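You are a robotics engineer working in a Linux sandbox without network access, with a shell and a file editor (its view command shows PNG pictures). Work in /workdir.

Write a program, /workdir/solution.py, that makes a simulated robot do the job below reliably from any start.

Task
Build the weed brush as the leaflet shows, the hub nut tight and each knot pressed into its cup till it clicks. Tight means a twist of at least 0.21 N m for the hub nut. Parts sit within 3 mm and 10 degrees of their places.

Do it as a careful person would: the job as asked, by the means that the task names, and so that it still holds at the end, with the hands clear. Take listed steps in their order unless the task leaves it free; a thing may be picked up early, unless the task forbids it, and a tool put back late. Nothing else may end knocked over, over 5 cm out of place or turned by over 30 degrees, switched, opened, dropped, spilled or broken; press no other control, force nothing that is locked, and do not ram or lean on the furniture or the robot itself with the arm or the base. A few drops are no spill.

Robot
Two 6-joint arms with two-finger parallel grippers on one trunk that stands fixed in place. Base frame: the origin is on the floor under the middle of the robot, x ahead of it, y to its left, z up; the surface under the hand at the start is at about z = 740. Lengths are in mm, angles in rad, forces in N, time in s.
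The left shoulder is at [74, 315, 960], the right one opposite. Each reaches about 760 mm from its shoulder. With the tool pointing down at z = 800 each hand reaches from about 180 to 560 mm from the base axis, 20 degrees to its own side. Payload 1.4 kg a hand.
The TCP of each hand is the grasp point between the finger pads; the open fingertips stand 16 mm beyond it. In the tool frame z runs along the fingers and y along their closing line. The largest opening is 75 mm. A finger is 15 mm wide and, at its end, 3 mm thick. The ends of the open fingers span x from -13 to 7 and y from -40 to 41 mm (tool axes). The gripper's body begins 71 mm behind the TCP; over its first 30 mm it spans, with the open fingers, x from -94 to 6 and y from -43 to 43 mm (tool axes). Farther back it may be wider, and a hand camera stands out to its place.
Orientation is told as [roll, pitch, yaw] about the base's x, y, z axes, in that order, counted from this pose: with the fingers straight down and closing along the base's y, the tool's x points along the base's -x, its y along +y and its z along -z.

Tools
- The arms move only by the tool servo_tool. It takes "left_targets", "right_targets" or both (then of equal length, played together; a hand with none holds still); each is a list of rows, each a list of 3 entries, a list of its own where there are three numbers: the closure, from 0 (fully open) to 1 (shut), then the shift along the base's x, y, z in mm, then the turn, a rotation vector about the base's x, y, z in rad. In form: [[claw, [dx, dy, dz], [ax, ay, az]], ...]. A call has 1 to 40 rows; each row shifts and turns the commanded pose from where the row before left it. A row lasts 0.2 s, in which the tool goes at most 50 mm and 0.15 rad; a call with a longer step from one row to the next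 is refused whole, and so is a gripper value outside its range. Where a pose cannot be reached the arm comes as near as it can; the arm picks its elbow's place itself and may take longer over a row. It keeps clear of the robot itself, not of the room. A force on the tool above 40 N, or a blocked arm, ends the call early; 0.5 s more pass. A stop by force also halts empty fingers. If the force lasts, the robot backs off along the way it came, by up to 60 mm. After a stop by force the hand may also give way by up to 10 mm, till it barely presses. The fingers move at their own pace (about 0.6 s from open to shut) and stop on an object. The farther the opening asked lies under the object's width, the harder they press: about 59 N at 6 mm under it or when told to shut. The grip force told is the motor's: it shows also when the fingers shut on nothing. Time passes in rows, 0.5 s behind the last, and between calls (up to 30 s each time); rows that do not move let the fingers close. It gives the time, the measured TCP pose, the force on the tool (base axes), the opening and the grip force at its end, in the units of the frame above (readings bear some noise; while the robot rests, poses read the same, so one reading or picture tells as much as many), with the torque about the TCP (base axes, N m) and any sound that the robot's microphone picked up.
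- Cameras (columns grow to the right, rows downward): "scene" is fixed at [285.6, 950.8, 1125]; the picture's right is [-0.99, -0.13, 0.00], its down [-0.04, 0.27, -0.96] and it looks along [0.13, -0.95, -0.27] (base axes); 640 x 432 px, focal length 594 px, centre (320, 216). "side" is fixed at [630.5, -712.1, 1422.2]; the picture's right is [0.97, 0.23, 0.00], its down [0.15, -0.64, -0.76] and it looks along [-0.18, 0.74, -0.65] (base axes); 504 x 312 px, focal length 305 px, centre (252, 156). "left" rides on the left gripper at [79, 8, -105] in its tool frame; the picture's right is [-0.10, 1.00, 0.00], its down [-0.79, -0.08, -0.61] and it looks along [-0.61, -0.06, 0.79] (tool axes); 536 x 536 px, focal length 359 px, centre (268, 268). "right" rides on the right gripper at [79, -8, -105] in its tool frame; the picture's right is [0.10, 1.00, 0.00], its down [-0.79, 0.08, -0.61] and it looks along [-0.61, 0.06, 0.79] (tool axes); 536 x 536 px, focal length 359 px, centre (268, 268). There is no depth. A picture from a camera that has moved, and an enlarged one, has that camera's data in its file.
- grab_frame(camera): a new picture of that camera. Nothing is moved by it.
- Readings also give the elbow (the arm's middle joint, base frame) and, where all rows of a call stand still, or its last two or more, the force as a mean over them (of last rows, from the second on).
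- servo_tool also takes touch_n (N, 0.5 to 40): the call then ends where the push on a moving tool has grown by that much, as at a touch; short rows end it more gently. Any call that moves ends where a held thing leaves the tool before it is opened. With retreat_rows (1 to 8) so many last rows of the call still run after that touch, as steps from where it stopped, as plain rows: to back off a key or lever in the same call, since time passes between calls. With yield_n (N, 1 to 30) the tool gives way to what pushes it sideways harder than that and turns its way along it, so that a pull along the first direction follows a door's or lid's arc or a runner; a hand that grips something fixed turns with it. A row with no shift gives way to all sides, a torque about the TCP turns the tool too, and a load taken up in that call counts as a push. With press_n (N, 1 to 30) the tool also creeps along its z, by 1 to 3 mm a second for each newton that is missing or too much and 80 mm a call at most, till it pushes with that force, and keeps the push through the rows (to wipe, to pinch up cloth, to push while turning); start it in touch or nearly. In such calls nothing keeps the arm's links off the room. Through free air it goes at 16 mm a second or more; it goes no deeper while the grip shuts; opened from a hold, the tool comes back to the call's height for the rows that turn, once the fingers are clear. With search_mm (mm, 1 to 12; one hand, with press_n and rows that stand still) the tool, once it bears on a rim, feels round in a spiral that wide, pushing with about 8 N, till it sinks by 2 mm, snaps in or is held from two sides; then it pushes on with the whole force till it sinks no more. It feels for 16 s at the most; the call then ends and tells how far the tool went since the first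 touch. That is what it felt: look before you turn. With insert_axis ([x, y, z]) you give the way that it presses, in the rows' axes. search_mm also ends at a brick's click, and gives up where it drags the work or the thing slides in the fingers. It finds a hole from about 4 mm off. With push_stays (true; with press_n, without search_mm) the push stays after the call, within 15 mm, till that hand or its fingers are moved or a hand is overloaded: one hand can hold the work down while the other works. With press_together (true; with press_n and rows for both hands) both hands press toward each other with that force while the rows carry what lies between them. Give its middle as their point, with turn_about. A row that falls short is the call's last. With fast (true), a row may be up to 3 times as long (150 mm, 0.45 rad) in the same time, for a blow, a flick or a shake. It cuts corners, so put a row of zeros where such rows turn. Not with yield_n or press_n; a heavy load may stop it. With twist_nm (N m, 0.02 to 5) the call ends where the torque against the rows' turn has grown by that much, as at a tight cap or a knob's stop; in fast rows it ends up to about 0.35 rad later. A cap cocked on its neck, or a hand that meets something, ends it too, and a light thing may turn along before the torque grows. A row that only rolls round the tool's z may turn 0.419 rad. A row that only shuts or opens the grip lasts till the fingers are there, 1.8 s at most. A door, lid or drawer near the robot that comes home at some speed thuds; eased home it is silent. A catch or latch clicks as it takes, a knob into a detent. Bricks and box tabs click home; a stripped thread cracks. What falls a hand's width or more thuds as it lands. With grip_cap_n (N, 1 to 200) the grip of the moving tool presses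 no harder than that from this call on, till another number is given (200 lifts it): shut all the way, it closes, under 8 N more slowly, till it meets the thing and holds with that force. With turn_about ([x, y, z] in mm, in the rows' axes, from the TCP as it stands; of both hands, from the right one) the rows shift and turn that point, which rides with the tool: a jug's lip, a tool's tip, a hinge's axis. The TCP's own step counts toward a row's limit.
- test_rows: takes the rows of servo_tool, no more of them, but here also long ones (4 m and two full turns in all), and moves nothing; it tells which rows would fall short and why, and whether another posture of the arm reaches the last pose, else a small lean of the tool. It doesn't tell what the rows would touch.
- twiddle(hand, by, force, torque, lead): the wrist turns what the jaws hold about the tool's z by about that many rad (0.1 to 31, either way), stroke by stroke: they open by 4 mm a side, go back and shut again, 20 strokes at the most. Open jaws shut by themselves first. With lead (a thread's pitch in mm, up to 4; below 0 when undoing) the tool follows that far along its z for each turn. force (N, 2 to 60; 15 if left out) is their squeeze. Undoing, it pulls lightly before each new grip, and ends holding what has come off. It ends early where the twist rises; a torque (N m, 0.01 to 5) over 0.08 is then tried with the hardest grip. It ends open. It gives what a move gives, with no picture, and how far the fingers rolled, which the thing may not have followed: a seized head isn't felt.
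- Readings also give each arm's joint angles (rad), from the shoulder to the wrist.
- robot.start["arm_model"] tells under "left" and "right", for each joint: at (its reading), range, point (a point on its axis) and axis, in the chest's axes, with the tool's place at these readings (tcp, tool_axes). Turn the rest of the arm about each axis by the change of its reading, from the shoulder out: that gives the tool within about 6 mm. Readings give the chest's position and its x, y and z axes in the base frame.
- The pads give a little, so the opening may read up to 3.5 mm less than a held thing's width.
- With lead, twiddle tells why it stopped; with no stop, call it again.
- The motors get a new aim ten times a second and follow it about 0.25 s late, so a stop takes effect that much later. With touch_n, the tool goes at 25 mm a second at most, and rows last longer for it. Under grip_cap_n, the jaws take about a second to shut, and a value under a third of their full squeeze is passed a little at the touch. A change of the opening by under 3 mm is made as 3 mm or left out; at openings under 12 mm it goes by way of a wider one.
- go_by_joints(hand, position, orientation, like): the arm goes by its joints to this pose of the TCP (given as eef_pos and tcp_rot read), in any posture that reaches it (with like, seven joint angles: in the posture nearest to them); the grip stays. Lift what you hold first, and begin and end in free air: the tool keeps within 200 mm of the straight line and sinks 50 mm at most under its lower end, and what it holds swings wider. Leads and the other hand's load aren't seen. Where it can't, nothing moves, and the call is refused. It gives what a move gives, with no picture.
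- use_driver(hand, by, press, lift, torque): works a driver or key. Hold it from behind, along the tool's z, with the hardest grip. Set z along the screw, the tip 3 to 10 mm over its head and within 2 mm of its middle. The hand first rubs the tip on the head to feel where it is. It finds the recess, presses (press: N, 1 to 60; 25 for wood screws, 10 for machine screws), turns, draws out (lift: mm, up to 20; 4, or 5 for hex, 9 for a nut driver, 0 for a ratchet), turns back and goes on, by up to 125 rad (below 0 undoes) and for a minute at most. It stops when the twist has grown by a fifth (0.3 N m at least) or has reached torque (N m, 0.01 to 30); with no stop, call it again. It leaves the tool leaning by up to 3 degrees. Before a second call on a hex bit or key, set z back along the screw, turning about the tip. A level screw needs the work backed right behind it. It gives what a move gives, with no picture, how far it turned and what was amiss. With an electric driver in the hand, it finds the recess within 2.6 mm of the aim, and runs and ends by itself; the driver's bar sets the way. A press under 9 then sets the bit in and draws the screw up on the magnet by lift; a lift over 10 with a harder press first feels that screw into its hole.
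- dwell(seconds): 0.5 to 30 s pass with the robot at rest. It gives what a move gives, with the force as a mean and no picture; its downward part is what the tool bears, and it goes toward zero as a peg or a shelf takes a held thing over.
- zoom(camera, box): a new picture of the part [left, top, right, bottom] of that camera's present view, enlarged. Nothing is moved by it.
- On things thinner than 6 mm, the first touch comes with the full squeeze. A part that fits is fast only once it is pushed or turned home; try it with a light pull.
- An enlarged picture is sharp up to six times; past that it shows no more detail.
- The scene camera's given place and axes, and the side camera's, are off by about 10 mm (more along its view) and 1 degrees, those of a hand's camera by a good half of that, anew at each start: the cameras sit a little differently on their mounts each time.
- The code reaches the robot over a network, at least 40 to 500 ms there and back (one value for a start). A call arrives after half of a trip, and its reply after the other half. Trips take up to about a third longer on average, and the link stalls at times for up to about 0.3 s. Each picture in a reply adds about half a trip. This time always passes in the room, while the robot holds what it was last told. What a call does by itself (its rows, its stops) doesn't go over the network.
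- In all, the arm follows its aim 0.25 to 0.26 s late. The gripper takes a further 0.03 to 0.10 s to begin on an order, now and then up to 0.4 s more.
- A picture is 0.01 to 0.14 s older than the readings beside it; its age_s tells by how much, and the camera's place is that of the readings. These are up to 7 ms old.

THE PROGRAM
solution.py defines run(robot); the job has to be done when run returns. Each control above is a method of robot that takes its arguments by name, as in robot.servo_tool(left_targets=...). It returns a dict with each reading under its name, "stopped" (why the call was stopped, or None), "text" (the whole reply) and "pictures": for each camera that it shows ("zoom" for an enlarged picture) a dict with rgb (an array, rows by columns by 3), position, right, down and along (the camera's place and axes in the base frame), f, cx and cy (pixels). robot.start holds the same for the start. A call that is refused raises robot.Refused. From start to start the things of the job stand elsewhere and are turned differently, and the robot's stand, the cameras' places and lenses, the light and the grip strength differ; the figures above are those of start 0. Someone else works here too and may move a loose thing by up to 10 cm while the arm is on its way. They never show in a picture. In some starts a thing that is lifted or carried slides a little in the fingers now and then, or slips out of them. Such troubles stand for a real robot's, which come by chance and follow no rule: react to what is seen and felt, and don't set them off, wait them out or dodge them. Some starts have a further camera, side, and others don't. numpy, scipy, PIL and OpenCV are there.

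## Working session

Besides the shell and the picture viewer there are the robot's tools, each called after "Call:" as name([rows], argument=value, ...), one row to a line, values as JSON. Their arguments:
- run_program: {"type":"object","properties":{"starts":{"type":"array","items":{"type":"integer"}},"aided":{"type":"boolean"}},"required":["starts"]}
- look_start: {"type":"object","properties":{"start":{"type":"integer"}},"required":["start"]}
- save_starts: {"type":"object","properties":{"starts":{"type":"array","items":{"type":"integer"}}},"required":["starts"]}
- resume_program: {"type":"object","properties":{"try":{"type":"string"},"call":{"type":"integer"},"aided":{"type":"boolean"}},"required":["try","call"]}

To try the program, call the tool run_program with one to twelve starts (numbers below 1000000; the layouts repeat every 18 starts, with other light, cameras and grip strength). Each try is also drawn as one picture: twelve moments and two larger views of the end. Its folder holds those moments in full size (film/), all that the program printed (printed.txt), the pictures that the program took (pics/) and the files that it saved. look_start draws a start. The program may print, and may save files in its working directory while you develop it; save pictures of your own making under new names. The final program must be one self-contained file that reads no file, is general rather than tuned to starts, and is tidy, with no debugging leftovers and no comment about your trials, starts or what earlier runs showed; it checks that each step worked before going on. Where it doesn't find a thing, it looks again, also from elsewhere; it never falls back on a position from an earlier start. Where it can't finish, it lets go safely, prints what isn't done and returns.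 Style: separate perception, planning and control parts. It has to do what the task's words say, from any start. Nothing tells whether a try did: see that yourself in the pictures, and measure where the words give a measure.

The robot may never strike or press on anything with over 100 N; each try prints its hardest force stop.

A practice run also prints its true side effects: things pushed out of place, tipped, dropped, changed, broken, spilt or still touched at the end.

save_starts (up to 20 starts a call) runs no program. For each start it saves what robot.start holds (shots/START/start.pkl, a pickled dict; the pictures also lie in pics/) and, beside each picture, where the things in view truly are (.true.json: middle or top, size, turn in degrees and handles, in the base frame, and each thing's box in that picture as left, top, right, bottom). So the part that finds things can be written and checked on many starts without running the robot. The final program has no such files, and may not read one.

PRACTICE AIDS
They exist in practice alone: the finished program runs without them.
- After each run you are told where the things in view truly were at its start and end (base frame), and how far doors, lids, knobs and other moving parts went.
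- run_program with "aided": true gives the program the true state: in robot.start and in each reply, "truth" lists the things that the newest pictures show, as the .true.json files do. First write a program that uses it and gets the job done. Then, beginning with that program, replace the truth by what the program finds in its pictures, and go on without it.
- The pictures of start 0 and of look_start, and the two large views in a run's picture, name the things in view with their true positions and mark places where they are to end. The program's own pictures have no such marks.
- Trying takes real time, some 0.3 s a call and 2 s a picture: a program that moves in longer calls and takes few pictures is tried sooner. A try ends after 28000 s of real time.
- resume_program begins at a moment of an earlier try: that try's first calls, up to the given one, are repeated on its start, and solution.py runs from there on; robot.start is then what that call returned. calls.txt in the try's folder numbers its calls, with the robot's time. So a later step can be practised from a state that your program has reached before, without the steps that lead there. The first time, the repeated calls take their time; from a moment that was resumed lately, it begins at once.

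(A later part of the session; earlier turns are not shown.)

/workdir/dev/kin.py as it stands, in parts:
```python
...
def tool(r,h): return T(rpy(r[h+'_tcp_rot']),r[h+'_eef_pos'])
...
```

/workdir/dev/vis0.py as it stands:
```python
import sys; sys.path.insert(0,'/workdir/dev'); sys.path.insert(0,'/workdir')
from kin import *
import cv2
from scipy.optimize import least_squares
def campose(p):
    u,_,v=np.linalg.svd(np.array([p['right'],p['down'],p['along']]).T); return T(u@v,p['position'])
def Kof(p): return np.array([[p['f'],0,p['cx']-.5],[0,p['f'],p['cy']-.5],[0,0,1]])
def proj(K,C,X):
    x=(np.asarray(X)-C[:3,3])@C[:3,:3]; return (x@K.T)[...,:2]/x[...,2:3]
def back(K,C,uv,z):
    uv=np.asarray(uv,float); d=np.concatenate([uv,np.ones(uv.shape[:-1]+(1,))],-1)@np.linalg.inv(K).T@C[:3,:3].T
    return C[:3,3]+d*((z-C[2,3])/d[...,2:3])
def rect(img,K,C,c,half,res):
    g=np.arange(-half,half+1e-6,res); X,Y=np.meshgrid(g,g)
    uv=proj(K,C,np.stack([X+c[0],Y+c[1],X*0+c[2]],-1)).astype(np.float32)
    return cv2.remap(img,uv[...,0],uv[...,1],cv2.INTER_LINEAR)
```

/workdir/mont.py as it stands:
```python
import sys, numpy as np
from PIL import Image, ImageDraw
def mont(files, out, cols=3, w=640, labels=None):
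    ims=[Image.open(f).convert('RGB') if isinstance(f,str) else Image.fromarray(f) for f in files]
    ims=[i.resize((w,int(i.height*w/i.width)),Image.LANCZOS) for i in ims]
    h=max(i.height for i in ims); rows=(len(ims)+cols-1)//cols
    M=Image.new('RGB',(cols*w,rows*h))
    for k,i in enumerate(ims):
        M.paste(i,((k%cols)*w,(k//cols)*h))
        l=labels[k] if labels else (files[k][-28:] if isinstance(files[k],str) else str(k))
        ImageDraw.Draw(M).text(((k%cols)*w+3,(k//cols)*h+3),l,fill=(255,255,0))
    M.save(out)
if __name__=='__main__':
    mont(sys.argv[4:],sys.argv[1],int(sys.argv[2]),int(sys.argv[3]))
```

View /workdir/tmp/a.png

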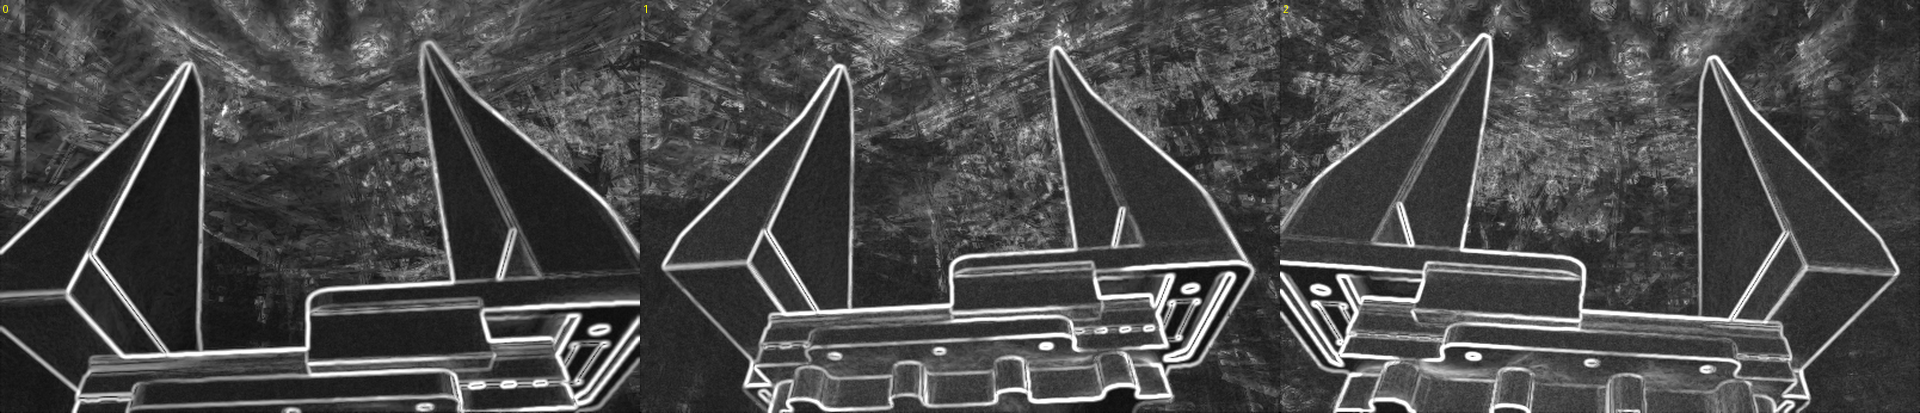

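```bash
cd /workdir; mkdir -p src; cat > src/10_base.py <<'E'
"""Builds the weed brush: drive hub, hub nut, then six white, six brown and six black knots.

The file has five parts: geometry, perception, planning, control and the job itself.
Lengths are in mm and angles in rad. Poses are 4 x 4 matrices in the base frame.
"""
import itertools
from dataclasses import dataclass, field

import cv2
import numpy as np
from scipy import ndimage
from scipy.optimize import least_squares, minimize
from scipy.spatial.transform import Rotation

# ======================================================================================
# Geometry: the parts' dimensions, poses and the arms' kinematics
# ======================================================================================

DEG = np.pi / 180
UP = np.array([0.0, 0.0, 1.0])
HANDS = ("left", "right")
SIDE = {"left": 1.0, "right": -1.0}

BOARD_Z = 749.0
BOARD_THICKNESS = 9.0
CUP_TOP = 23.0           # over the board
CUP_HEIGHT = 13.0
CUP_RADIUS = 12.6
DISC_RADIUS = 118.0
_angles = np.r_[np.arange(6) * 60 + 30, np.arange(12) * 30] * DEG
_radii = np.r_[[56.0] * 6, [101.0] * 12]
CUPS = np.c_[_radii * np.cos(_angles), _radii * np.sin(_angles), np.zeros(18)]
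CUP_COLOURS = ["white"] * 6 + ["brown", "black"] * 6

KNOT_LENGTH = 61.0
FERRULE_LENGTH = 24.0
FERRULE_RADIUS = 7.0
HEAD_RADIUS = 12.5

FULL_OPENING = 75.0
FINGER_TIP = 16.0        # beyond the TCP


def unit(v):
    v = np.asarray(v, float)
    return v / np.maximum(np.linalg.norm(v, axis=-1, keepdims=True), 1e-9)


def turn(vector):
    """Rotation matrix of a rotation vector."""
    return Rotation.from_rotvec(vector).as_matrix()


def turn_vector(matrix):
    return Rotation.from_matrix(matrix).as_rotvec()


def about(axis, angle):
    """Rotation matrices about the x, y or z axis (0, 1, 2) for an array of angles."""
    angle = np.asarray(angle, float)
    i, j = (axis + 1) % 3, (axis + 2) % 3
    matrix = np.zeros(angle.shape + (3, 3))
    matrix[..., axis, axis] = 1
    matrix[..., i, i] = matrix[..., j, j] = np.cos(angle)
    matrix[..., j, i] = np.sin(angle)
    matrix[..., i, j] = -np.sin(angle)
    return matrix


def pose(rotation, position):
    rotation, position = np.asarray(rotation, float), np.asarray(position, float)
    shape = np.broadcast_shapes(rotation.shape[:-2], position.shape[:-1])
    matrix = np.zeros(shape + (4, 4))
    matrix[..., :3, :3], matrix[..., :3, 3], matrix[..., 3, 3] = rotation, position, 1
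    return matrix


def inverse(matrix):
    return np.linalg.inv(matrix)


def carry(matrix, points):
    """Points given in a frame, expressed in that frame's parent."""
    return np.asarray(points, float) @ matrix[:3, :3].T + matrix[:3, 3]


def shifted(matrix, shift):
    matrix = matrix.copy()
    matrix[..., :3, 3] += shift
    return matrix


def nudged(matrix, step, pivot):
    """A pose turned by step[:3] about a pivot and shifted by step[3:]."""
    rotation = turn(step[:3])
    return pose(rotation, pivot - rotation @ pivot + step[3:]) @ matrix


def across(axis):
    """Two unit vectors square to an axis and to each other."""
    first = unit(np.cross(axis, UP if abs(axis[2]) < 0.9 else [1.0, 0.0, 0.0]))
    return first, np.cross(axis, first)


def wrap(angle, period=2 * np.pi):
    return (angle + period / 2) % period - period / 2


def leaning(heading, lean=0.0, roll=0.0, tip=0.0):
    """Tool orientation: fingers down, leant toward a heading, tipped sideways and rolled."""
    return about(2, heading) @ about(1, np.pi - np.asarray(lean)) @ about(0, tip) @ about(2, roll)


class Linkage:
    """Closed-form kinematics of an arm.

    The angles are: heading, shoulder, elbow, wrist pitch, wrist tip and roll.
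    """

    def __init__(self, model, chest):
        point = np.array(model["point"]) + chest
        axis, at = np.array(model["axis"]), model["at"]
        self.base = np.array([point[0, 0], point[0, 1], point[1, 2]])
        self.shoulder = np.linalg.norm((point[1] - point[0])[:2])
        self.upper = np.linalg.norm(point[3] - point[1])
        forearm = point[4] - point[3]
        self.fore = np.linalg.norm(forearm)
        self.bend = at[1] + at[3] - np.arccos(forearm[2] / self.fore)
        to_axis = point[5] - point[4]
        link = to_axis - unit(axis[5]) * (to_axis @ unit(axis[5]))
        self.wrist = np.linalg.norm(link)
        self.hand = np.array(model["tool_axes"]) @ (model["tcp"] + chest - point[4] - link)
        ranges = np.array(model["range"])[[0, 1, 3, 4, 5, 6]]
        ranges[0] = np.sort(ranges[0] * axis[0, 2])
        ranges[2, 0] = self.bend
        ranges[4] -= ranges[4].mean()
        self.low, self.high = ranges.T

    def _plane(self, q):
        """Elbow, wrist and flange as (out, up) in the arm's plane."""
        slopes = [q[..., 1], q[..., 1] + q[..., 2] - self.bend, q[..., 1:4].sum(-1)]
        steps = [length * np.stack([np.sin(slope), np.cos(slope)], -1)
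                 for length, slope in zip((self.upper, self.fore, self.wrist), slopes)]
        return np.cumsum(steps, axis=0) + [self.shoulder, 0]

    def joints_at(self, q):
        """Places of the elbow, the wrist and the flange."""
        plane = self._plane(q)
        out = plane[..., 0]
        return self.base + np.stack([out * np.cos(q[..., 0]), out * np.sin(q[..., 0]), plane[..., 1]], -1)

    def forward(self, q):
        rotation = about(2, q[..., 0]) @ about(1, q[..., 1:4].sum(-1)) @ about(0, q[..., 4]) @ about(2, q[..., 5])
        return pose(rotation, self.joints_at(q)[2] + rotation @ self.hand)

    def solve(self, tool):
        """Angles for tool poses; a pose out of reach gets an elbow angle under its range."""
        rotation = tool[..., :3, :3]
        flange = tool[..., :3, 3] - rotation @ self.hand - self.base
        heading = np.arctan2(flange[..., 1], flange[..., 0])
        local = about(2, -heading) @ rotation
        slope = np.arctan2(local[..., 0, 2], local[..., 2, 2]) % (2 * np.pi)
        out = np.hypot(flange[..., 0], flange[..., 1]) - self.shoulder - self.wrist * np.sin(slope)
        up = flange[..., 2] - self.wrist * np.cos(slope)
        cosine = (out ** 2 + up ** 2 - self.upper ** 2 - self.fore ** 2) / (2 * self.upper * self.fore)
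        knee = np.arccos(np.clip(cosine, -1, 1))
        shoulder = np.arctan2(out, up) - np.arctan2(self.fore * np.sin(knee), self.upper + self.fore * np.cos(knee))
        elbow = knee + self.bend
        return np.stack([heading, shoulder, elbow - np.maximum(cosine - 1, 0), slope - shoulder - elbow,
                         -np.arcsin(np.clip(local[..., 1, 2], -1, 1)),
                         np.arctan2(local[..., 1, 0], local[..., 1, 1])], -1)

    def slack(self, q):
        """Distance of the tightest joint from its end; a nearly straight elbow counts as an end."""
        spare = np.array([0, 0, 0.3, 0, 0.3, 0])
        return np.minimum(q - self.low - spare, self.high - q - spare).min(-1)

    def loads(self, q):
        """Gravity's lever on each joint, in arm lengths, about its usual value."""
        elbow, wrist, flange = self._plane(q)[..., 0]
        slope = q[..., 1:4].sum(-1)
        hand = flange + 80 * np.sin(slope) * np.cos(q[..., 4])
        zero = np.zeros_like(hand)
        return np.stack([zero, (elbow + wrist + hand) / 1000 - 1, (wrist + hand - 2 * elbow) / 500 - 1,
                         (hand - wrist) / 150, np.sin(q[..., 4]) * np.cos(slope), zero], -1)


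class ArmModel:
    """An arm's true pose from its readings: joint offsets, sag and the camera's mount."""

    def __init__(self, hand, start):
        self.hand = hand
        self.linkage = Linkage(start["arm_model"][hand], np.array(start["chest position"]))
        self.told_mount = inverse(told_tool(start, hand)) @ told_camera(start["pictures"][hand])
        self.mount = self.told_mount.copy()
        self.offset = np.zeros(6)
        self.sag = np.zeros(6)

    def true_angles(self, told):
        return told + self.offset + self.sag * self.linkage.loads(told)

    def told_angles(self, true):
        return true - self.offset - self.sag * self.linkage.loads(true - self.offset)

    def true_tool(self, told):
        return self.linkage.forward(self.true_angles(told))

    def angles_for(self, tool):
        """The readings at which the tool truly has this pose."""
        return self.told_angles(self.linkage.solve(tool))

    def slack(self, tool):
        return self.linkage.slack(self.angles_for(tool))

    def heading_to(self, point):
        return np.arctan2(point[1] - self.linkage.base[1], point[0] - self.linkage.base[0])


def told_tool(reply, hand):
    rotation = Rotation.from_euler("xyz", reply[hand + "_tcp_rot"]).as_matrix()
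    return pose(rotation @ np.diag([-1.0, 1.0, -1.0]), reply[hand + "_eef_pos"])


def told_camera(picture):
    u, _, v = np.linalg.svd(np.array([picture["right"], picture["down"], picture["along"]]).T)
    return pose(u @ v, picture["position"])

E
cat > src/20_view.py <<'E'

# ======================================================================================
# Perception: pictures, calibration on the fingers and the disc, and the parts
# ======================================================================================

class View:
    """A hand camera's picture, placed in the base frame through the arm's model."""

    def __init__(self, picture, model, opening):
        self.rgb = picture["rgb"]
        self.focal = picture["f"]
        self.centre = np.array([picture["cx"], picture["cy"]]) - 0.5
        self.size = np.array(self.rgb.shape[1::-1])
        self.model, self.opening = model, opening
        self.angles = model.linkage.solve(told_camera(picture) @ inverse(model.told_mount))
        self.place()

    def place(self, camera=None):
        self.camera = self.model.true_tool(self.angles) @ self.model.mount if camera is None else camera
        self.tool = self.camera @ inverse(self.model.mount)
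        self.eye = self.camera[:3, 3]

    def project(self, points, camera=None):
        camera = self.camera if camera is None else camera
        local = (np.asarray(points, float) - camera[:3, 3]) @ camera[:3, :3]
        return local[..., :2] / np.maximum(local[..., 2:], 1.0) * self.focal + self.centre

    def rays(self, pixels):
        flat = (np.asarray(pixels, float) - self.centre) / self.focal
        return unit(np.concatenate([flat, np.ones(flat.shape[:-1] + (1,))], -1) @ self.camera[:3, :3].T)

    def scale_at(self, point):
        """Pixels per mm at a point."""
        return self.focal / max((point - self.eye) @ self.camera[:3, 2], 1.0)

    def inside(self, pixels, border=1):
        return ((pixels > border) & (pixels < self.size - 1 - border)).all(-1)

    def logs(self, blur=0.0):
        """Logarithms of the colours, in which light and shade are mere offsets."""
        image = np.log(self.rgb.astype(np.float32) + 15)
        return cv2.GaussianBlur(image, (0, 0), blur) if blur else image

    def cover(self, bodies):
        """Mask of the pixels that convex bodies, each given by its corners, cover."""
        mask = np.zeros(self.rgb.shape[:2], np.uint8)
        for corners in bodies:
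            if ((corners - self.eye) @ self.camera[:3, 2]).min() > 5:
                outline = cv2.convexHull(np.clip(self.project(corners), -3e4, 3e4).astype(np.int32))
                cv2.fillConvexPoly(mask, outline, 1)
        return mask

    def own_hand(self, margin=1.0):
        """Mask of the pixels that this camera's own gripper covers."""
        bodies = [np.array([[x, y, z] for x in (-60, 8) for y in (-70, 70) for z in (-63, -85)], float)]
        for sign, piece in itertools.product((1, -1), FINGER_PIECES):
            grown = piece + margin * np.sign(piece - piece.mean(0))
            bodies.append((grown + [0, self.opening / 2, 0]) * [1, sign, 1])
        return self.cover([carry(self.tool, body) for body in bodies])


def sample(image, pixels):
    """An image's values at sub-pixel places of any array shape."""
    flat = np.asarray(pixels, np.float32).reshape(-1, 2)
    count = len(flat)
    flat = np.resize(flat, (-(-count // 1024), 1024, 2)) if count > 1024 else flat[None]
    values = cv2.remap(image, flat[..., 0], flat[..., 1], cv2.INTER_LINEAR, borderMode=cv2.BORDER_REPLICATE)
    return values.reshape((-1,) + image.shape[2:])[:count].reshape(np.shape(pixels)[:-1] + image.shape[2:])


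def level_grid(centre, half, step):
    """Points of a level square: rows go along y, columns along x."""
    ticks = np.arange(-half, half + step / 2, step)
    x, y = np.meshgrid(ticks, ticks)
    return np.stack([x, y, 0 * x], -1) + centre


def peaks(score, spacing, floor):
    """(row, column) of the local maxima over a floor, the best first."""
    found = np.argwhere((score == ndimage.maximum_filter(score, spacing)) & (score > floor))
    return found[np.argsort(-score[tuple(found.T)])]


def parabola_peak(values, index):
    """Sub-sample place of the maximum at an inner index of a 1-D array."""
    before, at, after = values[index - 1:index + 2]
    return index + 0.5 * (before - after) / min(before - 2 * at + after, -1e-9)


# ---- the camera's mount, from the fingers' outline -----------------------------------

# A finger in the tool frame, with y counted from its pad.
FINGER_PIECES = [
    np.array([[6, 0, 16], [6, 3, 16], [-5, 0, 16], [-5, 3, 16],
              [6, 1, -14], [6, 8.5, -14], [-28, 0.5, -14], [-28, 8, -14]], float),
    np.array([[6, 1, -14], [6, 8.5, -14], [-28, 0.5, -14], [-28, 8, -14],
              [6, 3, -48], [6, 23, -48], [-56, 1, -48], [-56, 16, -48]], float),
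    np.array([[6, 3, -48], [6, 23, -48], [-56, 1, -48], [-56, 16, -48],
              [6, 3, -70], [6, 24, -70], [-94, 1, -70], [-94, 24, -70]], float)]
FINGER_OUTLINE = np.array([[6, 21, -45.4], [6, 7.9, -13.9], [5.8, 2.6, 14.6], [5.2, 0.3, 15.9],
                           [-4.7, 0, 15.1], [-42, 1.2, -31]])
FINGER_SAMPLES = (14, 12, 4, 6, 14)
GRIP_POINT = np.array([5.5, 0.0, 15.5])


def finger_outline(opening):
    """Points on the fingers' outline as the camera sees it, and the outline's direction there."""
    points, directions = [], []
    for sign in (1, -1):
        corners = (FINGER_OUTLINE + [0, opening / 2, 0]) * [1, sign, 1]
        for first, second, count in zip(corners, corners[1:], FINGER_SAMPLES):
            points += list(first + np.linspace(0.12, 0.88, count)[:, None] * (second - first))
            directions += [unit(second - first)] * count
    return np.array(points), np.array(directions)


def normals_at(view, points, directions, camera=None):
    """Pixels of points on curves, and the curves' normals in the picture."""
    pixels = view.project(points, camera)
    along = unit(view.project(points + 0.1 * directions, camera) - pixels)
    return pixels, np.stack([along[..., 1], -along[..., 0]], -1)


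def steady_edges(views):
    """Strength of the edges that stay put in pictures from several places."""
    strengths = []
    for view in views:
        image = view.logs(0.8)
        strengths.append(np.sqrt((cv2.Sobel(image, -1, 1, 0) ** 2 + cv2.Sobel(image, -1, 0, 1) ** 2).sum(2)))
    return np.median(strengths, axis=0)


def fit_mount(views):
    """The camera's pose on the gripper, from pictures that show the open fingers."""
    view, told = views[0], views[0].model.told_mount
    edges = steady_edges(views)
    points, directions = finger_outline(view.opening)
    soft = cv2.GaussianBlur(np.minimum(edges, 0.8), (0, 0), 1.5) - cv2.GaussianBlur(np.minimum(edges, 0.8), (0, 0), 6)
    sideways = np.arange(-13, 13.1, 0.5)
    shifts = np.array(list(itertools.product(sideways, sideways, np.arange(-26, 27, 2.0)))) @ told[:3, :3].T
    few = points[::2]
    scores = np.concatenate([sample(soft, view.project(few - part[:, None], told)).mean(1)
                             for part in np.array_split(shifts, 20)])
    step = np.r_[np.zeros(3), shifts[scores.argmax()]]
    for reach in (4, 3, 2, 2):
        pixels, normals = normals_at(view, points, directions, nudged(told, step, GRIP_POINT))
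        ticks = np.linspace(-reach, reach, 8 * reach + 1)
        profile = sample(edges, pixels[:, None] + ticks[:, None] * normals[:, None])
        weights = (profile / profile.max(1, keepdims=True)) ** 6
        seen = pixels + normals * (weights @ ticks / weights.sum(1))[:, None]

        def misfit(x):
            apart = ((view.project(points, nudged(told, x, GRIP_POINT)) - seen) * normals).sum(1)
            return np.r_[apart * view.inside(seen), x[:3] / (0.6 * DEG)]

        step = least_squares(misfit, step, loss="soft_l1", f_scale=0.5, x_scale=[0.01] * 3 + [1] * 3).x
    return nudged(told, step, GRIP_POINT)


# ---- the disc ------------------------------------------------------------------------

def ring_filter(step):
    """Responds to a cup's rim from above: a light ring round a dark bore."""
    radius = np.linalg.norm(level_grid(np.zeros(3), 16, step), axis=-1)
    bands = [(9.0, 12.0, 1.0), (4.8, 7.2, -0.6), (13.3, 15.3, -0.4)]
    masks = [((radius > low) & (radius < high), weight) for low, high, weight in bands]
    return [(mask.astype(np.float32), weight) for mask, weight in masks]


def ring_response(image, visible, step):
    """The ring filter over the visible pixels, and how much of the ring is visible."""
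    response, share = 0, 1
    for mask, weight in ring_filter(step):
        count = cv2.filter2D(visible, -1, mask, borderType=cv2.BORDER_CONSTANT)
        response = response + weight * cv2.filter2D(image * visible, -1, mask) / np.maximum(count, 1)
        share = np.minimum(share, count / mask.sum())
    return response, share


def is_orange(logs):
    return (logs[..., 0] - logs[..., 1] > 0.25) & (logs[..., 0] - logs[..., 2] > 0.4)


def fit_camera(view, points, pixels, sway=(5 * DEG, 50.0)):
    """The camera pose that brings points onto pixels, held near the present one by (rad, mm)."""
    pivot = view.tool[:3, 3]
    noise = 0.25 * np.array([view.scale_at(point) for point in points])[:, None]

    def misfit(x):
        apart = (view.project(points, nudged(view.camera, x, pivot)) - pixels) / noise
        apart = apart / (1 + (apart ** 2).sum(1, keepdims=True) / 4) ** 0.35
        return np.r_[apart.ravel(), x[:3] / sway[0], x[3:] / sway[1]]

    step = least_squares(misfit, np.zeros(6), x_scale=[0.005] * 3 + [1] * 3).x
    return nudged(view.camera, step, pivot)


def match_cup_pattern(spots):
    """Pairs spots (complex numbers) with the cups; gives (cups, spots), or None."""
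    cups = CUPS[:, 0] + 1j * CUPS[:, 1]
    best, guess = 0, None
    for i, j in itertools.permutations(range(len(spots)), 2):
        if not 38 < abs(spots[j] - spots[i]) < 78:
            continue
        for a, b in ((0, 1), (6, 7), (7, 8)):
            factor = (spots[j] - spots[i]) / (cups[b] - cups[a])
            middle = spots[i] - factor * cups[a]
            placed = middle + abs(factor) * np.exp(1j * wrap(np.angle(factor), np.pi / 3)) * cups
            score = np.exp(-(abs(placed[:, None] - spots).min(1) / 9) ** 2).sum()
            if score > best:
                best, guess = score, placed
    if guess is None:
        return None
    for tolerance in (12, 10, 8, 4):
        apart = abs(guess[:, None] - spots)
        paired = np.flatnonzero(apart.min(1) < tolerance)
        if len(paired) < 7:
            return None
        partners = apart.argmin(1)[paired]
        warp = cv2.findHomography(CUPS[paired, :2], np.c_[spots.real, spots.imag][partners], cv2.RANSAC, 4)[0]
        if warp is None:
            return None
        guess = cv2.perspectiveTransform(CUPS[None, :, :2], warp)[0] @ [1, 1j]
    return (paired, partners) if len(paired) >= 10 else None


def find_disc(view, middle, half=260):
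    """The disc's pose (at the cups' rims) as it appears near a place, and a camera pose to go with it."""
    grid = level_grid([middle[0], middle[1], BOARD_Z + CUP_TOP], half, 1.0)
    pixels = view.project(grid)
    image = sample(view.logs(), pixels)
    visible = (view.inside(pixels) & (sample(view.own_hand(3), pixels) == 0)).astype(np.float32)
    response, share = ring_response(image[..., 1], visible, 1.0)
    orange = cv2.blur(is_orange(image).astype(np.float32), (25, 25))
    found = peaks(response * (share > 0.9) * (orange > 0.25), 25, 0.08)[:28]
    places = grid[tuple(found.T)]
    match = match_cup_pattern(places[:, 0] + 1j * places[:, 1]) if len(found) >= 10 else None
    if match is None:
        return None
    cups, seen = CUPS[match[0]], places[match[1]]
    model, actual = cups[:, :2] @ [1, 1j], seen[:, :2] @ [1, 1j]
    heading = np.angle(np.vdot(model - model.mean(), actual - actual.mean()))
    disc = pose(about(2, heading), seen.mean(0) - about(2, heading) @ cups.mean(0))
    return disc, fit_camera(view, carry(disc, cups), view.project(seen))


def sight_cups(view, disc, hidden, reach=3.0, cups=range(len(CUPS))):
    """Indices and pixels of the cups whose rims show within reach of where they are expected."""
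    step = 0.4
    green = view.logs(max(0.15 * view.scale_at(disc[:3, 3]), 0.4))[..., 1]
    span = int(reach / step)
    indices, pixels = [], []
    for index in cups:
        centre = carry(disc, CUPS[index])
        if unit(view.eye - centre)[2] < 0.3:
            continue
        grid = level_grid(centre, 16 + span * step, step)
        spots = view.project(grid)
        visible = (view.inside(spots) & (sample(hidden, spots) == 0)).astype(np.float32)
        if visible.mean() < 0.4:
            continue
        response, share = ring_response(sample(green, spots), visible, step)
        middle = len(grid) // 2
        window = np.s_[middle - span:middle + span + 1]
        response = response[window, window]
        row, column = np.unravel_index(response.argmax(), response.shape)
        inner = 0 < min(row, column) and max(row, column) < 2 * span
        if inner and response.max() > 0.1 and share[window, window][row, column] > 0.7:
            shift = np.array([parabola_peak(response[row], column), parabola_peak(response[:, column], row), span])
            indices.append(index)
            pixels.append(view.project(centre + (shift - span) * step))
    return np.array(indices, int), np.array(pixels).reshape(-1, 2)


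@dataclass
class Sighting:
    """Cups seen in one view, with the weights that allow for the arm model's own scatter."""
    view: View
    cups: np.ndarray
    pixels: np.ndarray
    weights: np.ndarray


def sight_disc(view, disc, hidden=None, reach=3.0):
    """Sets a view's camera pose right by the disc; gives the Sighting, or None."""
    hidden = view.own_hand(2) if hidden is None else hidden
    for search in (reach, 2.0):
        cups, pixels = sight_cups(view, disc, hidden, search)
        if len(cups) < 6:
            return None
        points = carry(disc, CUPS[cups])
        view.place(fit_camera(view, points, pixels))
    scales = np.array([view.scale_at(point) for point in points])
    good = np.linalg.norm(view.project(points) - pixels, axis=1) < 0.5 + 0.6 * scales
    if good.sum() < max(6, 0.6 * len(cups)):
        return None
    points, base = points[good], view.project(points[good])
    scatter = np.diag([0.15 * DEG] * 3 + [0.5] * 3)
    effects = np.array([(view.project(points, nudged(view.camera, step, view.tool[:3, 3])) - base).ravel()
                        for step in scatter])
    covariance = effects.T @ effects + np.diag(np.repeat(0.2 + 0.15 * scales[good], 2) ** 2)
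    return Sighting(view, cups[good], pixels[good], np.linalg.inv(np.linalg.cholesky(covariance)))


def calibrate(models, finger_mounts, sightings, disc):
    """Fits both arms' models and the disc's pose to all sightings; gives the disc's pose."""
    spread = np.r_[np.array([1.0, 1.0, 1.0, 3.0, 2.5, 2.5]) * DEG, np.array([0.01, 0.5, 0.5, 0.7, 0.5, 0.01]) * DEG,
                   [0.3 * DEG] * 3, [0.3] * 3]
    disc_spread = np.array([100.0, 100.0, 1.0, 10 * DEG])
    middle, heading = np.r_[disc[:2, 3], BOARD_Z + CUP_TOP], np.arctan2(disc[1, 0], disc[0, 0])

    def adopt(x):
        for hand, values in zip(HANDS, x[4:].reshape(2, -1) * spread):
            models[hand].offset, models[hand].sag = values[:6], values[6:12]
            models[hand].mount = nudged(finger_mounts[hand], values[12:], GRIP_POINT)
        change = x[:4] * disc_spread
        return pose(about(2, heading + change[3]), middle + change[:3])

    def misfit(x):
        cups = carry(adopt(x), CUPS)
        parts = [x]
        for sighting in sightings:
            view = sighting.view
            camera = view.model.true_tool(view.angles) @ view.model.mount
            apart = sighting.weights @ (view.project(cups[sighting.cups], camera) - sighting.pixels).ravel()
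            parts.append(apart / (1 + apart @ apart / (4 * len(apart))) ** 0.3)
        return np.concatenate(parts)

    return adopt(least_squares(misfit, np.zeros(4 + 2 * len(spread)), max_nfev=60).x)

E
cat > build.py <<'E'
import glob,sys
txt=''.join(open(f).read() for f in sorted(glob.glob('/workdir/src/*.py')))
open('/workdir/dev/lib.py','w').write(txt)
if len(sys.argv)>1 and sys.argv[1]=='final': open('/workdir/solution.py','w').write(txt)
E
python3 build.py; cat > tmp/t.py <<'E'
import sys,pickle,time; sys.path.insert(0,'/workdir/dev'); sys.path.insert(0,'/workdir')
from lib import *
import lib
from mont import mont
np.set_printoptions(precision=2,suppress=True,linewidth=200)
ims=[]; store=[]
for s in (0,1,3):
    L=pickle.load(open(f'runs/004_start{s}/log.pkl','rb')); st=L[0][2]
    models={h:ArmModel(h,st) for h in HANDS}; V={h:[] for h in HANDS}
    if s==0: l=models['left'].linkage; print(vars(l)); print(vars(models['right'].linkage)); T=told_tool(st,'left'); print(l.solve(T),l.forward(l.solve(T))-T)
    for n,k,r in L:
        if n=='grab_frame': h=k['camera']; V[h].append(View(r['pictures'][h],models[h],st[h+'_grip_width']))
    t=time.time(); fm={h:fit_mount(V[h][:8]) for h in HANDS}; print('mount t',time.time()-t)
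    for h in HANDS:
        d=inverse(models[h].told_mount)@fm[h]; print(h,turn_vector(d[:3,:3])/DEG,d[:3,3]); models[h].mount=fm[h]
        store.append((V[h][0],steady_edges(V[h]),fm[h]))
        v=V[h][3]; v.place(); im=v.rgb.copy(); m=v.own_hand(0); im[cv2.morphologyEx(m,cv2.MORPH_GRADIENT,np.ones((2,2)))>0]=(0,255,0)
        for u in v.project(finger_outline(v.opening)[0],fm[h]): cv2.circle(im,tuple(np.round(u).astype(int)),1,(255,0,0),-1)
        ims.append(im[180:])
    S=[]; disc=None; t=time.time()
    for h in HANDS:
        for v in V[h]:
            v.place(); f=find_disc(v,[475,30])
            if f is None: print('nodisc',end=' '); continue
            if disc is None: disc=f[0]
            v.place(disc@inverse(f[0])@f[1]); x=sight_disc(v,disc)
            if x is None: print('nosight',end=' ')
            else: S.append(x)
    print([len(x.cups) for x in S],time.time()-t); t=time.time()
    old=disc; disc=calibrate(models,fm,S,disc); print('disc',disc[:3,3],np.arctan2(disc[1,0],disc[0,0])/DEG,time.time()-t)
    for h in HANDS: d=inverse(fm[h])@models[h].mount; print(models[h].offset/DEG,models[h].sag/DEG,turn_vector(d[:3,:3])/DEG)
    E=[]
    for x in S:
        a=disc@inverse(old)@x.view.tool; x.view.place(); d=inverse(a)@x.view.tool; E.append(np.r_[d[:3,3],turn_vector(d[:3,:3])/DEG])
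    print('rms',np.std(E,0))
    pickle.dump((models,disc),open(f'tmp/model{s}.pkl','wb'))
pickle.dump(store,open('tmp/edges.pkl','wb'))
mont(ims,'tmp/a.png',3,600)
E
python3 tmp/t.py
```

```text
{'base': array([ 59.9, 300.1, 959.9]), 'shoulder': np.float64(20.021238722916245), 'upper': np.float64(264.02236647678166), 'fore': np.float64(252.2027953849838), 'bend': np.float64(0.24008431531779229), 'wrist': np.float64(73.99835092597802), 'hand': array([ 43.94,  -0.02, 166.31]), 'low': array([-3.02, -1.54,  0.24, -1.54, -1.54, -2.06]), 'high': array([2.58, 2.06, 3.05, 1.54, 1.54, 2.06])}
{'base': array([  59.9, -299.9,  959.9]), 'shoulder': np.float64(19.991998399359687), 'upper': np.float64(263.9554886718593), 'fore': np.float64(252.22910220670414), 'bend': np.float64(0.2402692639569799), 'wrist': np.float64(73.99507538466396), 'hand': array([ 44.02,   0.04, 166.3 ]), 'low': array([-2.58, -1.54,  0.24, -1.54, -1.54, -2.06]), 'high': array([3.02, 2.06, 3.05, 1.54, 1.54, 2.06])}
[ 0.82  0.06  1.82  1.25 -0.01  0.82] [[ 0. -0. -0. -0.]
 [-0. -0. -0.  0.]
 [ 0. -0.  0.  0.]
 [ 0.  0.  0.  0.]]
mount t 0.6265156269073486
left [ 0.44 -0.21  0.16] [ 4.5  -0.36 -1.17]
right [-0.15 -0.2  -0.04] [-5.74  0.69 -1.62]
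[17, 17, 17, 17, 14, 17, 13, 17, 17, 14, 17, 16, 16, 12, 17, 17, 18, 17, 17, 14, 17, 16, 17, 16, 15, 16, 17, 13, 15, 16, 13, 17, 12, 15, 15, 17, 17, 16] 14.832840919494629
disc [503.12  30.77 772.49] 0.310682906959423 1.4770214557647705
[ 0.63  0.25 -0.15  1.24  1.09  0.67] [ 0.    0.24 -0.    0.56 -0.21  0.  ] [-0.18 -0.09  0.31]
[ 0.53  0.63 -0.91  1.15  1.39 -1.72] [ 0.    0.03 -0.22  0.33 -0.39 -0.  ] [-0.33 -0.19 -0.48]
rms [0.76 1.1  0.77 0.37 0.26 0.33]
mount t 0.5831754207611084
left [ 0.76 -0.04 -0.08] [ 0.13  1.33 -0.82]
right [ 0.09 -0.35 -0.65] [ 1.52  1.34 -7.54]
[17, 17, 17, 16, 15, 15, 15, 15, 15, 15, 17, 16, 16, 17, 17, 17, 17, 14, 17, 15, 16, 16, 16, 17, 16, 16, 15, 14, 18, 16, 15, 16, 14, 16, 16, 17, 16, 16] 15.201743364334106
disc [495.57  29.13 774.24] 0.48240482317820654 1.629809856414795
[ 1.5   0.52 -0.69  4.36  1.82 -3.39] [ 0.    0.12 -0.52 -0.05 -0.99  0.  ] [-0.28 -0.08  0.41]
[-0.64  0.44 -0.1   2.99 -0.66 -1.43] [ 0.    0.48 -0.65  0.76 -0.18  0.  ] [-0.33  0.21 -0.44]
rms [0.87 1.32 0.98 0.29 0.19 0.46]
mount t 0.5816507339477539
left [ 0.27 -0.02  0.23] [  4.4    0.32 -19.74]
right [ 0.03 -0.22 -0.53] [ 2.82 -1.8  -2.95]
[18, 18, 17, 17, 15, 16, 16, 18, 17, 16, 16, 17, 17, 15, 17, 18, 17, 15, 17, 17, 18, 16, 17, 16, 16, 17, 17, 14, 17, 17, 15, 16, 14, 17, 17, 17, 18, 17] 15.159520864486694
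disc [514.19  22.7  769.75] -0.6304839558014655 1.6807620525360107
[-1.35 -0.4   0.6  -3.91 -1.17 -0.84] [-0.   -0.04  0.9   0.19 -0.18  0.  ] [-0.24  0.21  0.11]
[-0.55  0.44 -0.32 -0.79  1.9   1.9 ] [-0.    0.31 -0.42  0.72 -0.18 -0.  ] [-0.29 -0.05 -0.14]
rms [6.07 1.64 3.51 0.27 1.02 0.23]
```

View /workdir/tmp/a.png

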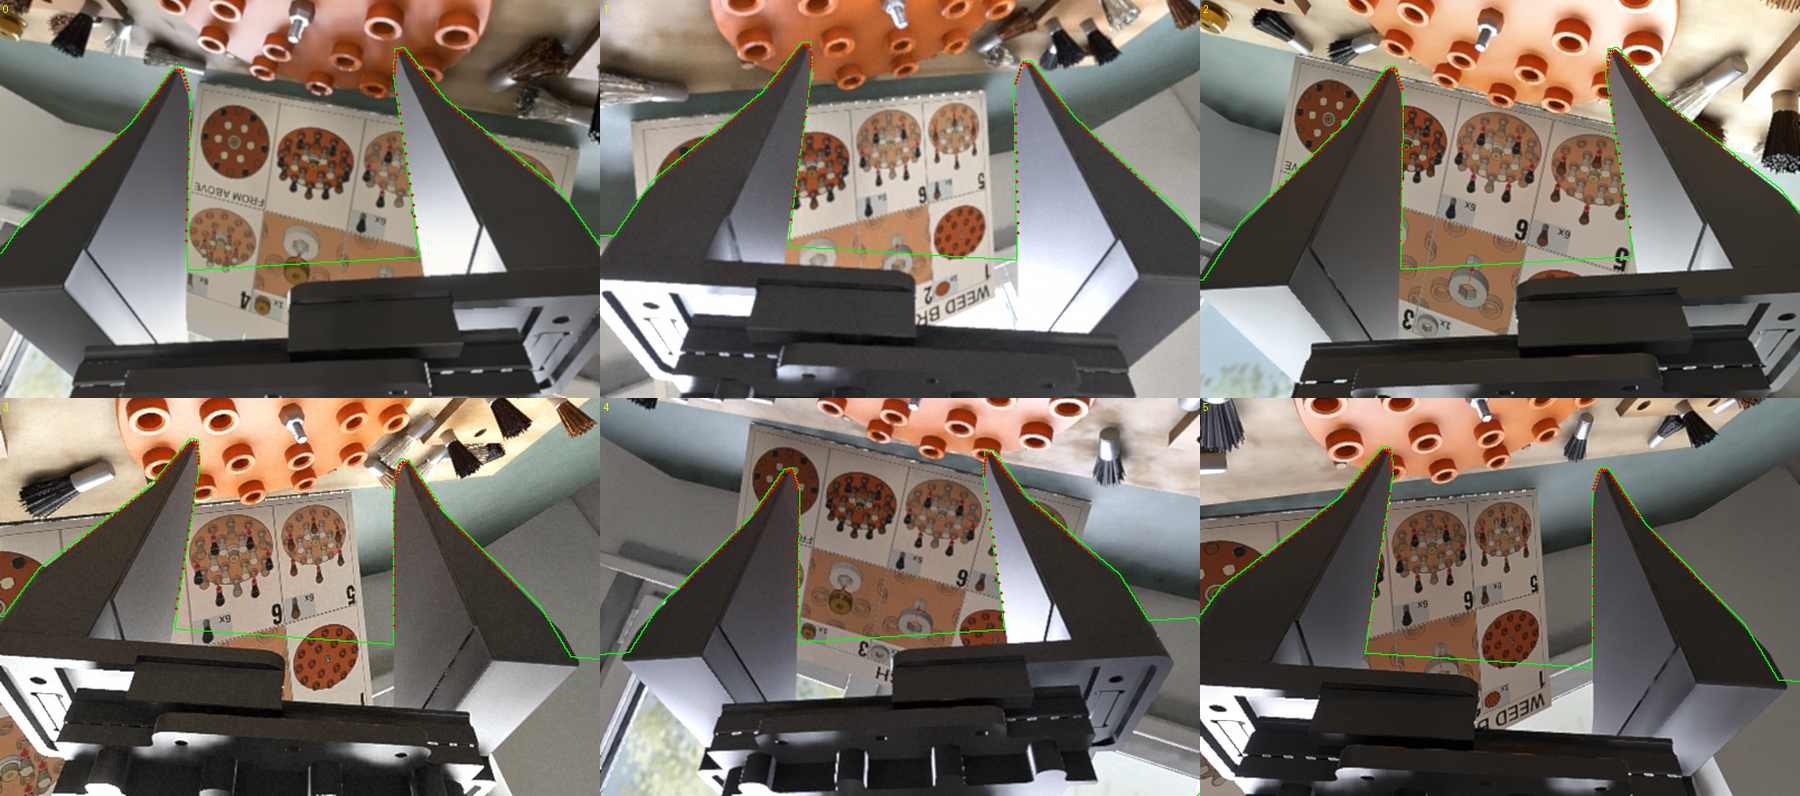

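```bash
cd /workdir; cat > tmp/t.py <<'E'
import sys,pickle,time; sys.path.insert(0,'/workdir/dev'); sys.path.insert(0,'/workdir')
from lib import *
np.set_printoptions(precision=2,suppress=True,linewidth=200)
import numpy as np
rows=[]
for s in (0,1,3):
    L=pickle.load(open(f'runs/004_start{s}/log.pkl','rb')); st=L[0][2]
    models,disc=pickle.load(open(f'tmp/model{s}.pkl','rb')); prev={h:models[h].linkage.solve(told_tool(st,h)) for h in HANDS}
    for n,k,r in L:
        if n=='servo_tool': last=r
        if n=='grab_frame':
            h=k['camera']; m=models[h]; v=View(r['pictures'][h],m,st[h+'_grip_width']); a=v.tool.copy()
            f=find_disc(v,[475,30]); v.place(disc@inverse(f[0])@f[1]); x=sight_disc(v,disc)
            dq=(m.linkage.solve(v.tool)-m.linkage.solve(a))/DEG; mv=v.angles-prev[h]; prev[h]=v.angles
            creep=(v.angles-m.linkage.solve(told_tool(last,h)))/DEG
            rows.append((s,h,dq,mv,v.angles,creep))
            if s==3 and h=='left' or np.abs(dq).max()>2: print(s,h,'dp',v.tool[:3,3]-a[:3,3],'dq',dq,'mv',np.sign(mv).astype(int),'creep',np.abs(creep).max().round(2))
for s in (0,1,3):
  for h in HANDS:
    R=[r for r in rows if r[0]==s and r[1]==h and np.abs(r[2]).max()<2]
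    D=np.array([r[2] for r in R]); M=np.sign([r[3] for r in R]); print(s,h,'std',D.std(0),'corr w/ move',(D*(M-M.mean(0))).mean(0))
E
python3 tmp/t.py
```

```text
0 right dp [-0.31  1.87 -0.08] dq [  0.32   5.23 -11.02   5.75   0.56   0.61] mv [ 1  1 -1  1  1 -1] creep 2.44
1 left dp [-0.78  1.91 -1.52] dq [ 0.1  -2.11  4.51 -2.38 -0.11 -0.2 ] mv [-1  1 -1  1  1  1] creep 0.29
1 right dp [-1.35 -0.67 -1.58] dq [ 0.14 -1.1   2.59 -1.36  0.29  0.52] mv [ 1  1 -1  1  1 -1] creep 1.03
3 left dp [ 0.27 -1.03  1.61] dq [-0.14 -0.01 -0.33  0.23 -0.09 -0.01] mv [-1  1  1 -1 -1  1] creep 0.16
3 left dp [-0.55 -1.22  0.67] dq [-0.3  -0.04 -0.11  0.09 -0.27  0.01] mv [ 1  1 -1  1  1 -1] creep 0.26
3 left dp [ 0.11 -0.45  0.4 ] dq [-0.08  0.07 -0.19  0.1  -0.13 -0.13] mv [-1  1 -1  1  1  1] creep 0.3
3 left dp [0.6  0.33 0.57] dq [ 0.02 -0.01 -0.14  0.13 -0.13  0.09] mv [-1 -1  1 -1 -1 -1] creep 0.27
3 left dp [ 0.65 -0.94  0.4 ] dq [-0.04  0.46 -0.78  0.56 -0.01 -0.13] mv [-1  1 -1  1 -1  1] creep 0.17
3 left dp [-0.7  -0.36 -1.49] dq [-0.08  0.1   0.15 -0.13  0.05  0.03] mv [ 1  1 -1 -1 -1 -1] creep 0.1
3 left dp [-1.63  0.55 -1.11] dq [-0.04 -0.69  1.51 -0.83 -0.07 -0.1 ] mv [ 1  1 -1  1  1 -1] creep 0.26
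3 left dp [ 0.24 -0.19  0.8 ] dq [-0.06 -0.   -0.19  0.13 -0.19 -0.17] mv [-1 -1  1 -1  1  1] creep 0.31
3 left dp [-0.46 -0.05  0.27] dq [-0.06 -0.21  0.28 -0.17 -0.1  -0.12] mv [ 1  1 -1  1  1 -1] creep 0.08
3 left dp [ 1.01  0.98 -1.25] dq [ 0.22  0.26 -0.17  0.11  0.15  0.19] mv [-1 -1  1 -1 -1  1] creep 0.15
3 left dp [ 8.25 -5.41 14.03] dq [-0.02 -0.83 -1.8  -1.07 -0.04 -0.2 ] mv [ 1  1 -1  1  1 -1] creep 0.33
3 left dp [-1.51  0.03 -0.99] dq [-0.1  -0.39  0.92 -0.44 -0.08 -0.14] mv [ 1 -1  1 -1  1  1] creep 0.05
3 left dp [ 0.26  0.04 -1.01] dq [ 0.04  0.07  0.11 -0.15  0.02 -0.1 ] mv [-1 -1  1 -1 -1 -1] creep 0.18
3 left dp [-0.2  -0.04  1.21] dq [-0.05 -0.09 -0.32  0.64 -0.01  0.29] mv [ 1 -1  1 -1  1  1] creep 0.26
3 left dp [0.76 0.62 0.48] dq [ 0.11  0.01 -0.11  0.08 -0.02  0.08] mv [-1  1 -1  1 -1 -1] creep 0.13
3 left dp [-0.23 -0.66 -0.49] dq [-0.07  0.17 -0.16  0.09 -0.01 -0.17] mv [-1  1 -1  1 -1 -1] creep 0.12
3 left dp [0.34 0.21 0.02] dq [ 0.07  0.07 -0.11  0.1   0.05 -0.03] mv [ 1 -1  1 -1 -1 -1] creep 0.12
3 left dp [11.87 -8.36 19.17] dq [ 0.23  1.31 -7.98  1.41  0.17 -0.18] mv [-1  1 -1  1  1  1] creep 1.64
3 left dp [-17.9   10.06 -24.98] dq [-0.25 -0.27  5.21 -2.2  -0.19  0.07] mv [ 1 -1  1 -1  1  1] creep 0.4
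3 right dp [-0.1   0.8  -0.27] dq [ 0.07  1.85 -3.57  2.04  0.04  0.28] mv [ 1  1 -1  1  1 -1] creep 2.1
0 left std [0.19 0.26 0.47 0.42 0.24 0.27] corr w/ move [-0.03  0.03  0.05  0.03 -0.09 -0.04]
0 right std [0.18 0.31 0.52 0.37 0.25 0.2 ] corr w/ move [-0.12 -0.02 -0.15 -0.12 -0.14 -0.01]
1 left std [0.21 0.12 0.34 0.24 0.27 0.24] corr w/ move [-0.12 -0.01  0.02  0.06 -0.2   0.02]
1 right std [0.15 0.39 0.92 0.68 0.22 0.25] corr w/ move [-0.06 -0.    0.2   0.03 -0.07 -0.04]
3 left std [0.11 0.31 0.66 0.42 0.1  0.13] corr w/ move [-0.04 -0.04  0.05 -0.11 -0.06  0.02]
3 right std [0.13 0.23 0.5  0.38 0.13 0.15] corr w/ move [-0.09  0.03  0.12  0.07 -0.07  0.01]
```

```bash
cd /workdir; cat > tmp/t.py <<'E'
import sys,pickle,time; sys.path.insert(0,'/workdir/dev'); sys.path.insert(0,'/workdir')
from lib import *
from mont import mont
np.set_printoptions(precision=2,suppress=True,linewidth=200)
s=3;ims=[]
L=pickle.load(open(f'runs/004_start{s}/log.pkl','rb')); st=L[0][2]
models,disc=pickle.load(open(f'tmp/model{s}.pkl','rb'))
P=[r['pictures']['left'] for n,k,r in L if n=='grab_frame' and k['camera']=='left']
for i in (10,17,18):
    v=View(P[i],models['left'],75); a=v.camera.copy(); im=v.rgb.copy()
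    for u in v.project(carry(disc,CUPS)): cv2.circle(im,tuple(np.round(u).astype(int)),2,(0,255,0),-1)
    f=find_disc(v,[475,30]); v.place(disc@inverse(f[0])@f[1]); x=sight_disc(v,disc)
    for u in v.project(carry(disc,CUPS)): cv2.circle(im,tuple(np.round(u).astype(int)),2,(0,0,255),-1)
    print(v.angles/DEG,np.abs(v.project(carry(disc,CUPS[x.cups]))-x.pixels).max(),P[i]['age_s']); ims.append(im[:330])
mont(ims,'tmp/a.png',3,536)
for i in range(len(P)): print(View(P[i],models['left'],75).angles/DEG)
E
python3 tmp/t.py
```

```text
[-30.65  56.05  30.24  89.51   5.8   12.83] 0.1797350320420037 0.03
[-39.38  67.2   20.47  89.78  -8.64  -1.57] 0.09553265014983481 0.044
[-30.44   0.26 124.39  21.85   5.72  15.65] 0.21750934295485536 0.038
[-37.29   2.73 119.32  24.7   -3.71   1.1 ]
[-28.96  12.29 103.55  37.87   6.84  -2.33]
[-29.27  31.56  71.83  63.21   8.73  24.05]
[-30.29  14.88 115.44  16.18   1.71 -31.52]
[-40.54  21.72  86.63  55.91  -5.22  64.86]
[-38.95  36.47  77.73  48.06  -8.4   -3.68]
[-24.15  55.21  46.59  72.22   9.27 -44.71]
[-24.51  28.08  82.29  53.22  14.45  13.4 ]
[-22.33  37.42  65.87  65.92  17.31   9.89]
[-45.67  31.46  89.12  40.38 -15.53  20.65]
[-30.65  56.05  30.24  89.51   5.8   12.83]
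[-26.27  48.24  47.63  78.5   13.45  24.64]
[-36.55  30.86  72.07  62.51  -5.26 -27.35]
[-33.41  17.1  118.9    9.32   7.63  41.74]
[-35.63  20.37 101.08  32.63  -0.06  18.65]
[-35.76  33.89  62.82  72.13  -0.97  17.61]
[-35.11  23.19  93.22  44.06  -9.02 -74.96]
[-39.38  67.2   20.47  89.78  -8.64  -1.57]
[-30.44   0.26 124.39  21.85   5.72  15.65]
```

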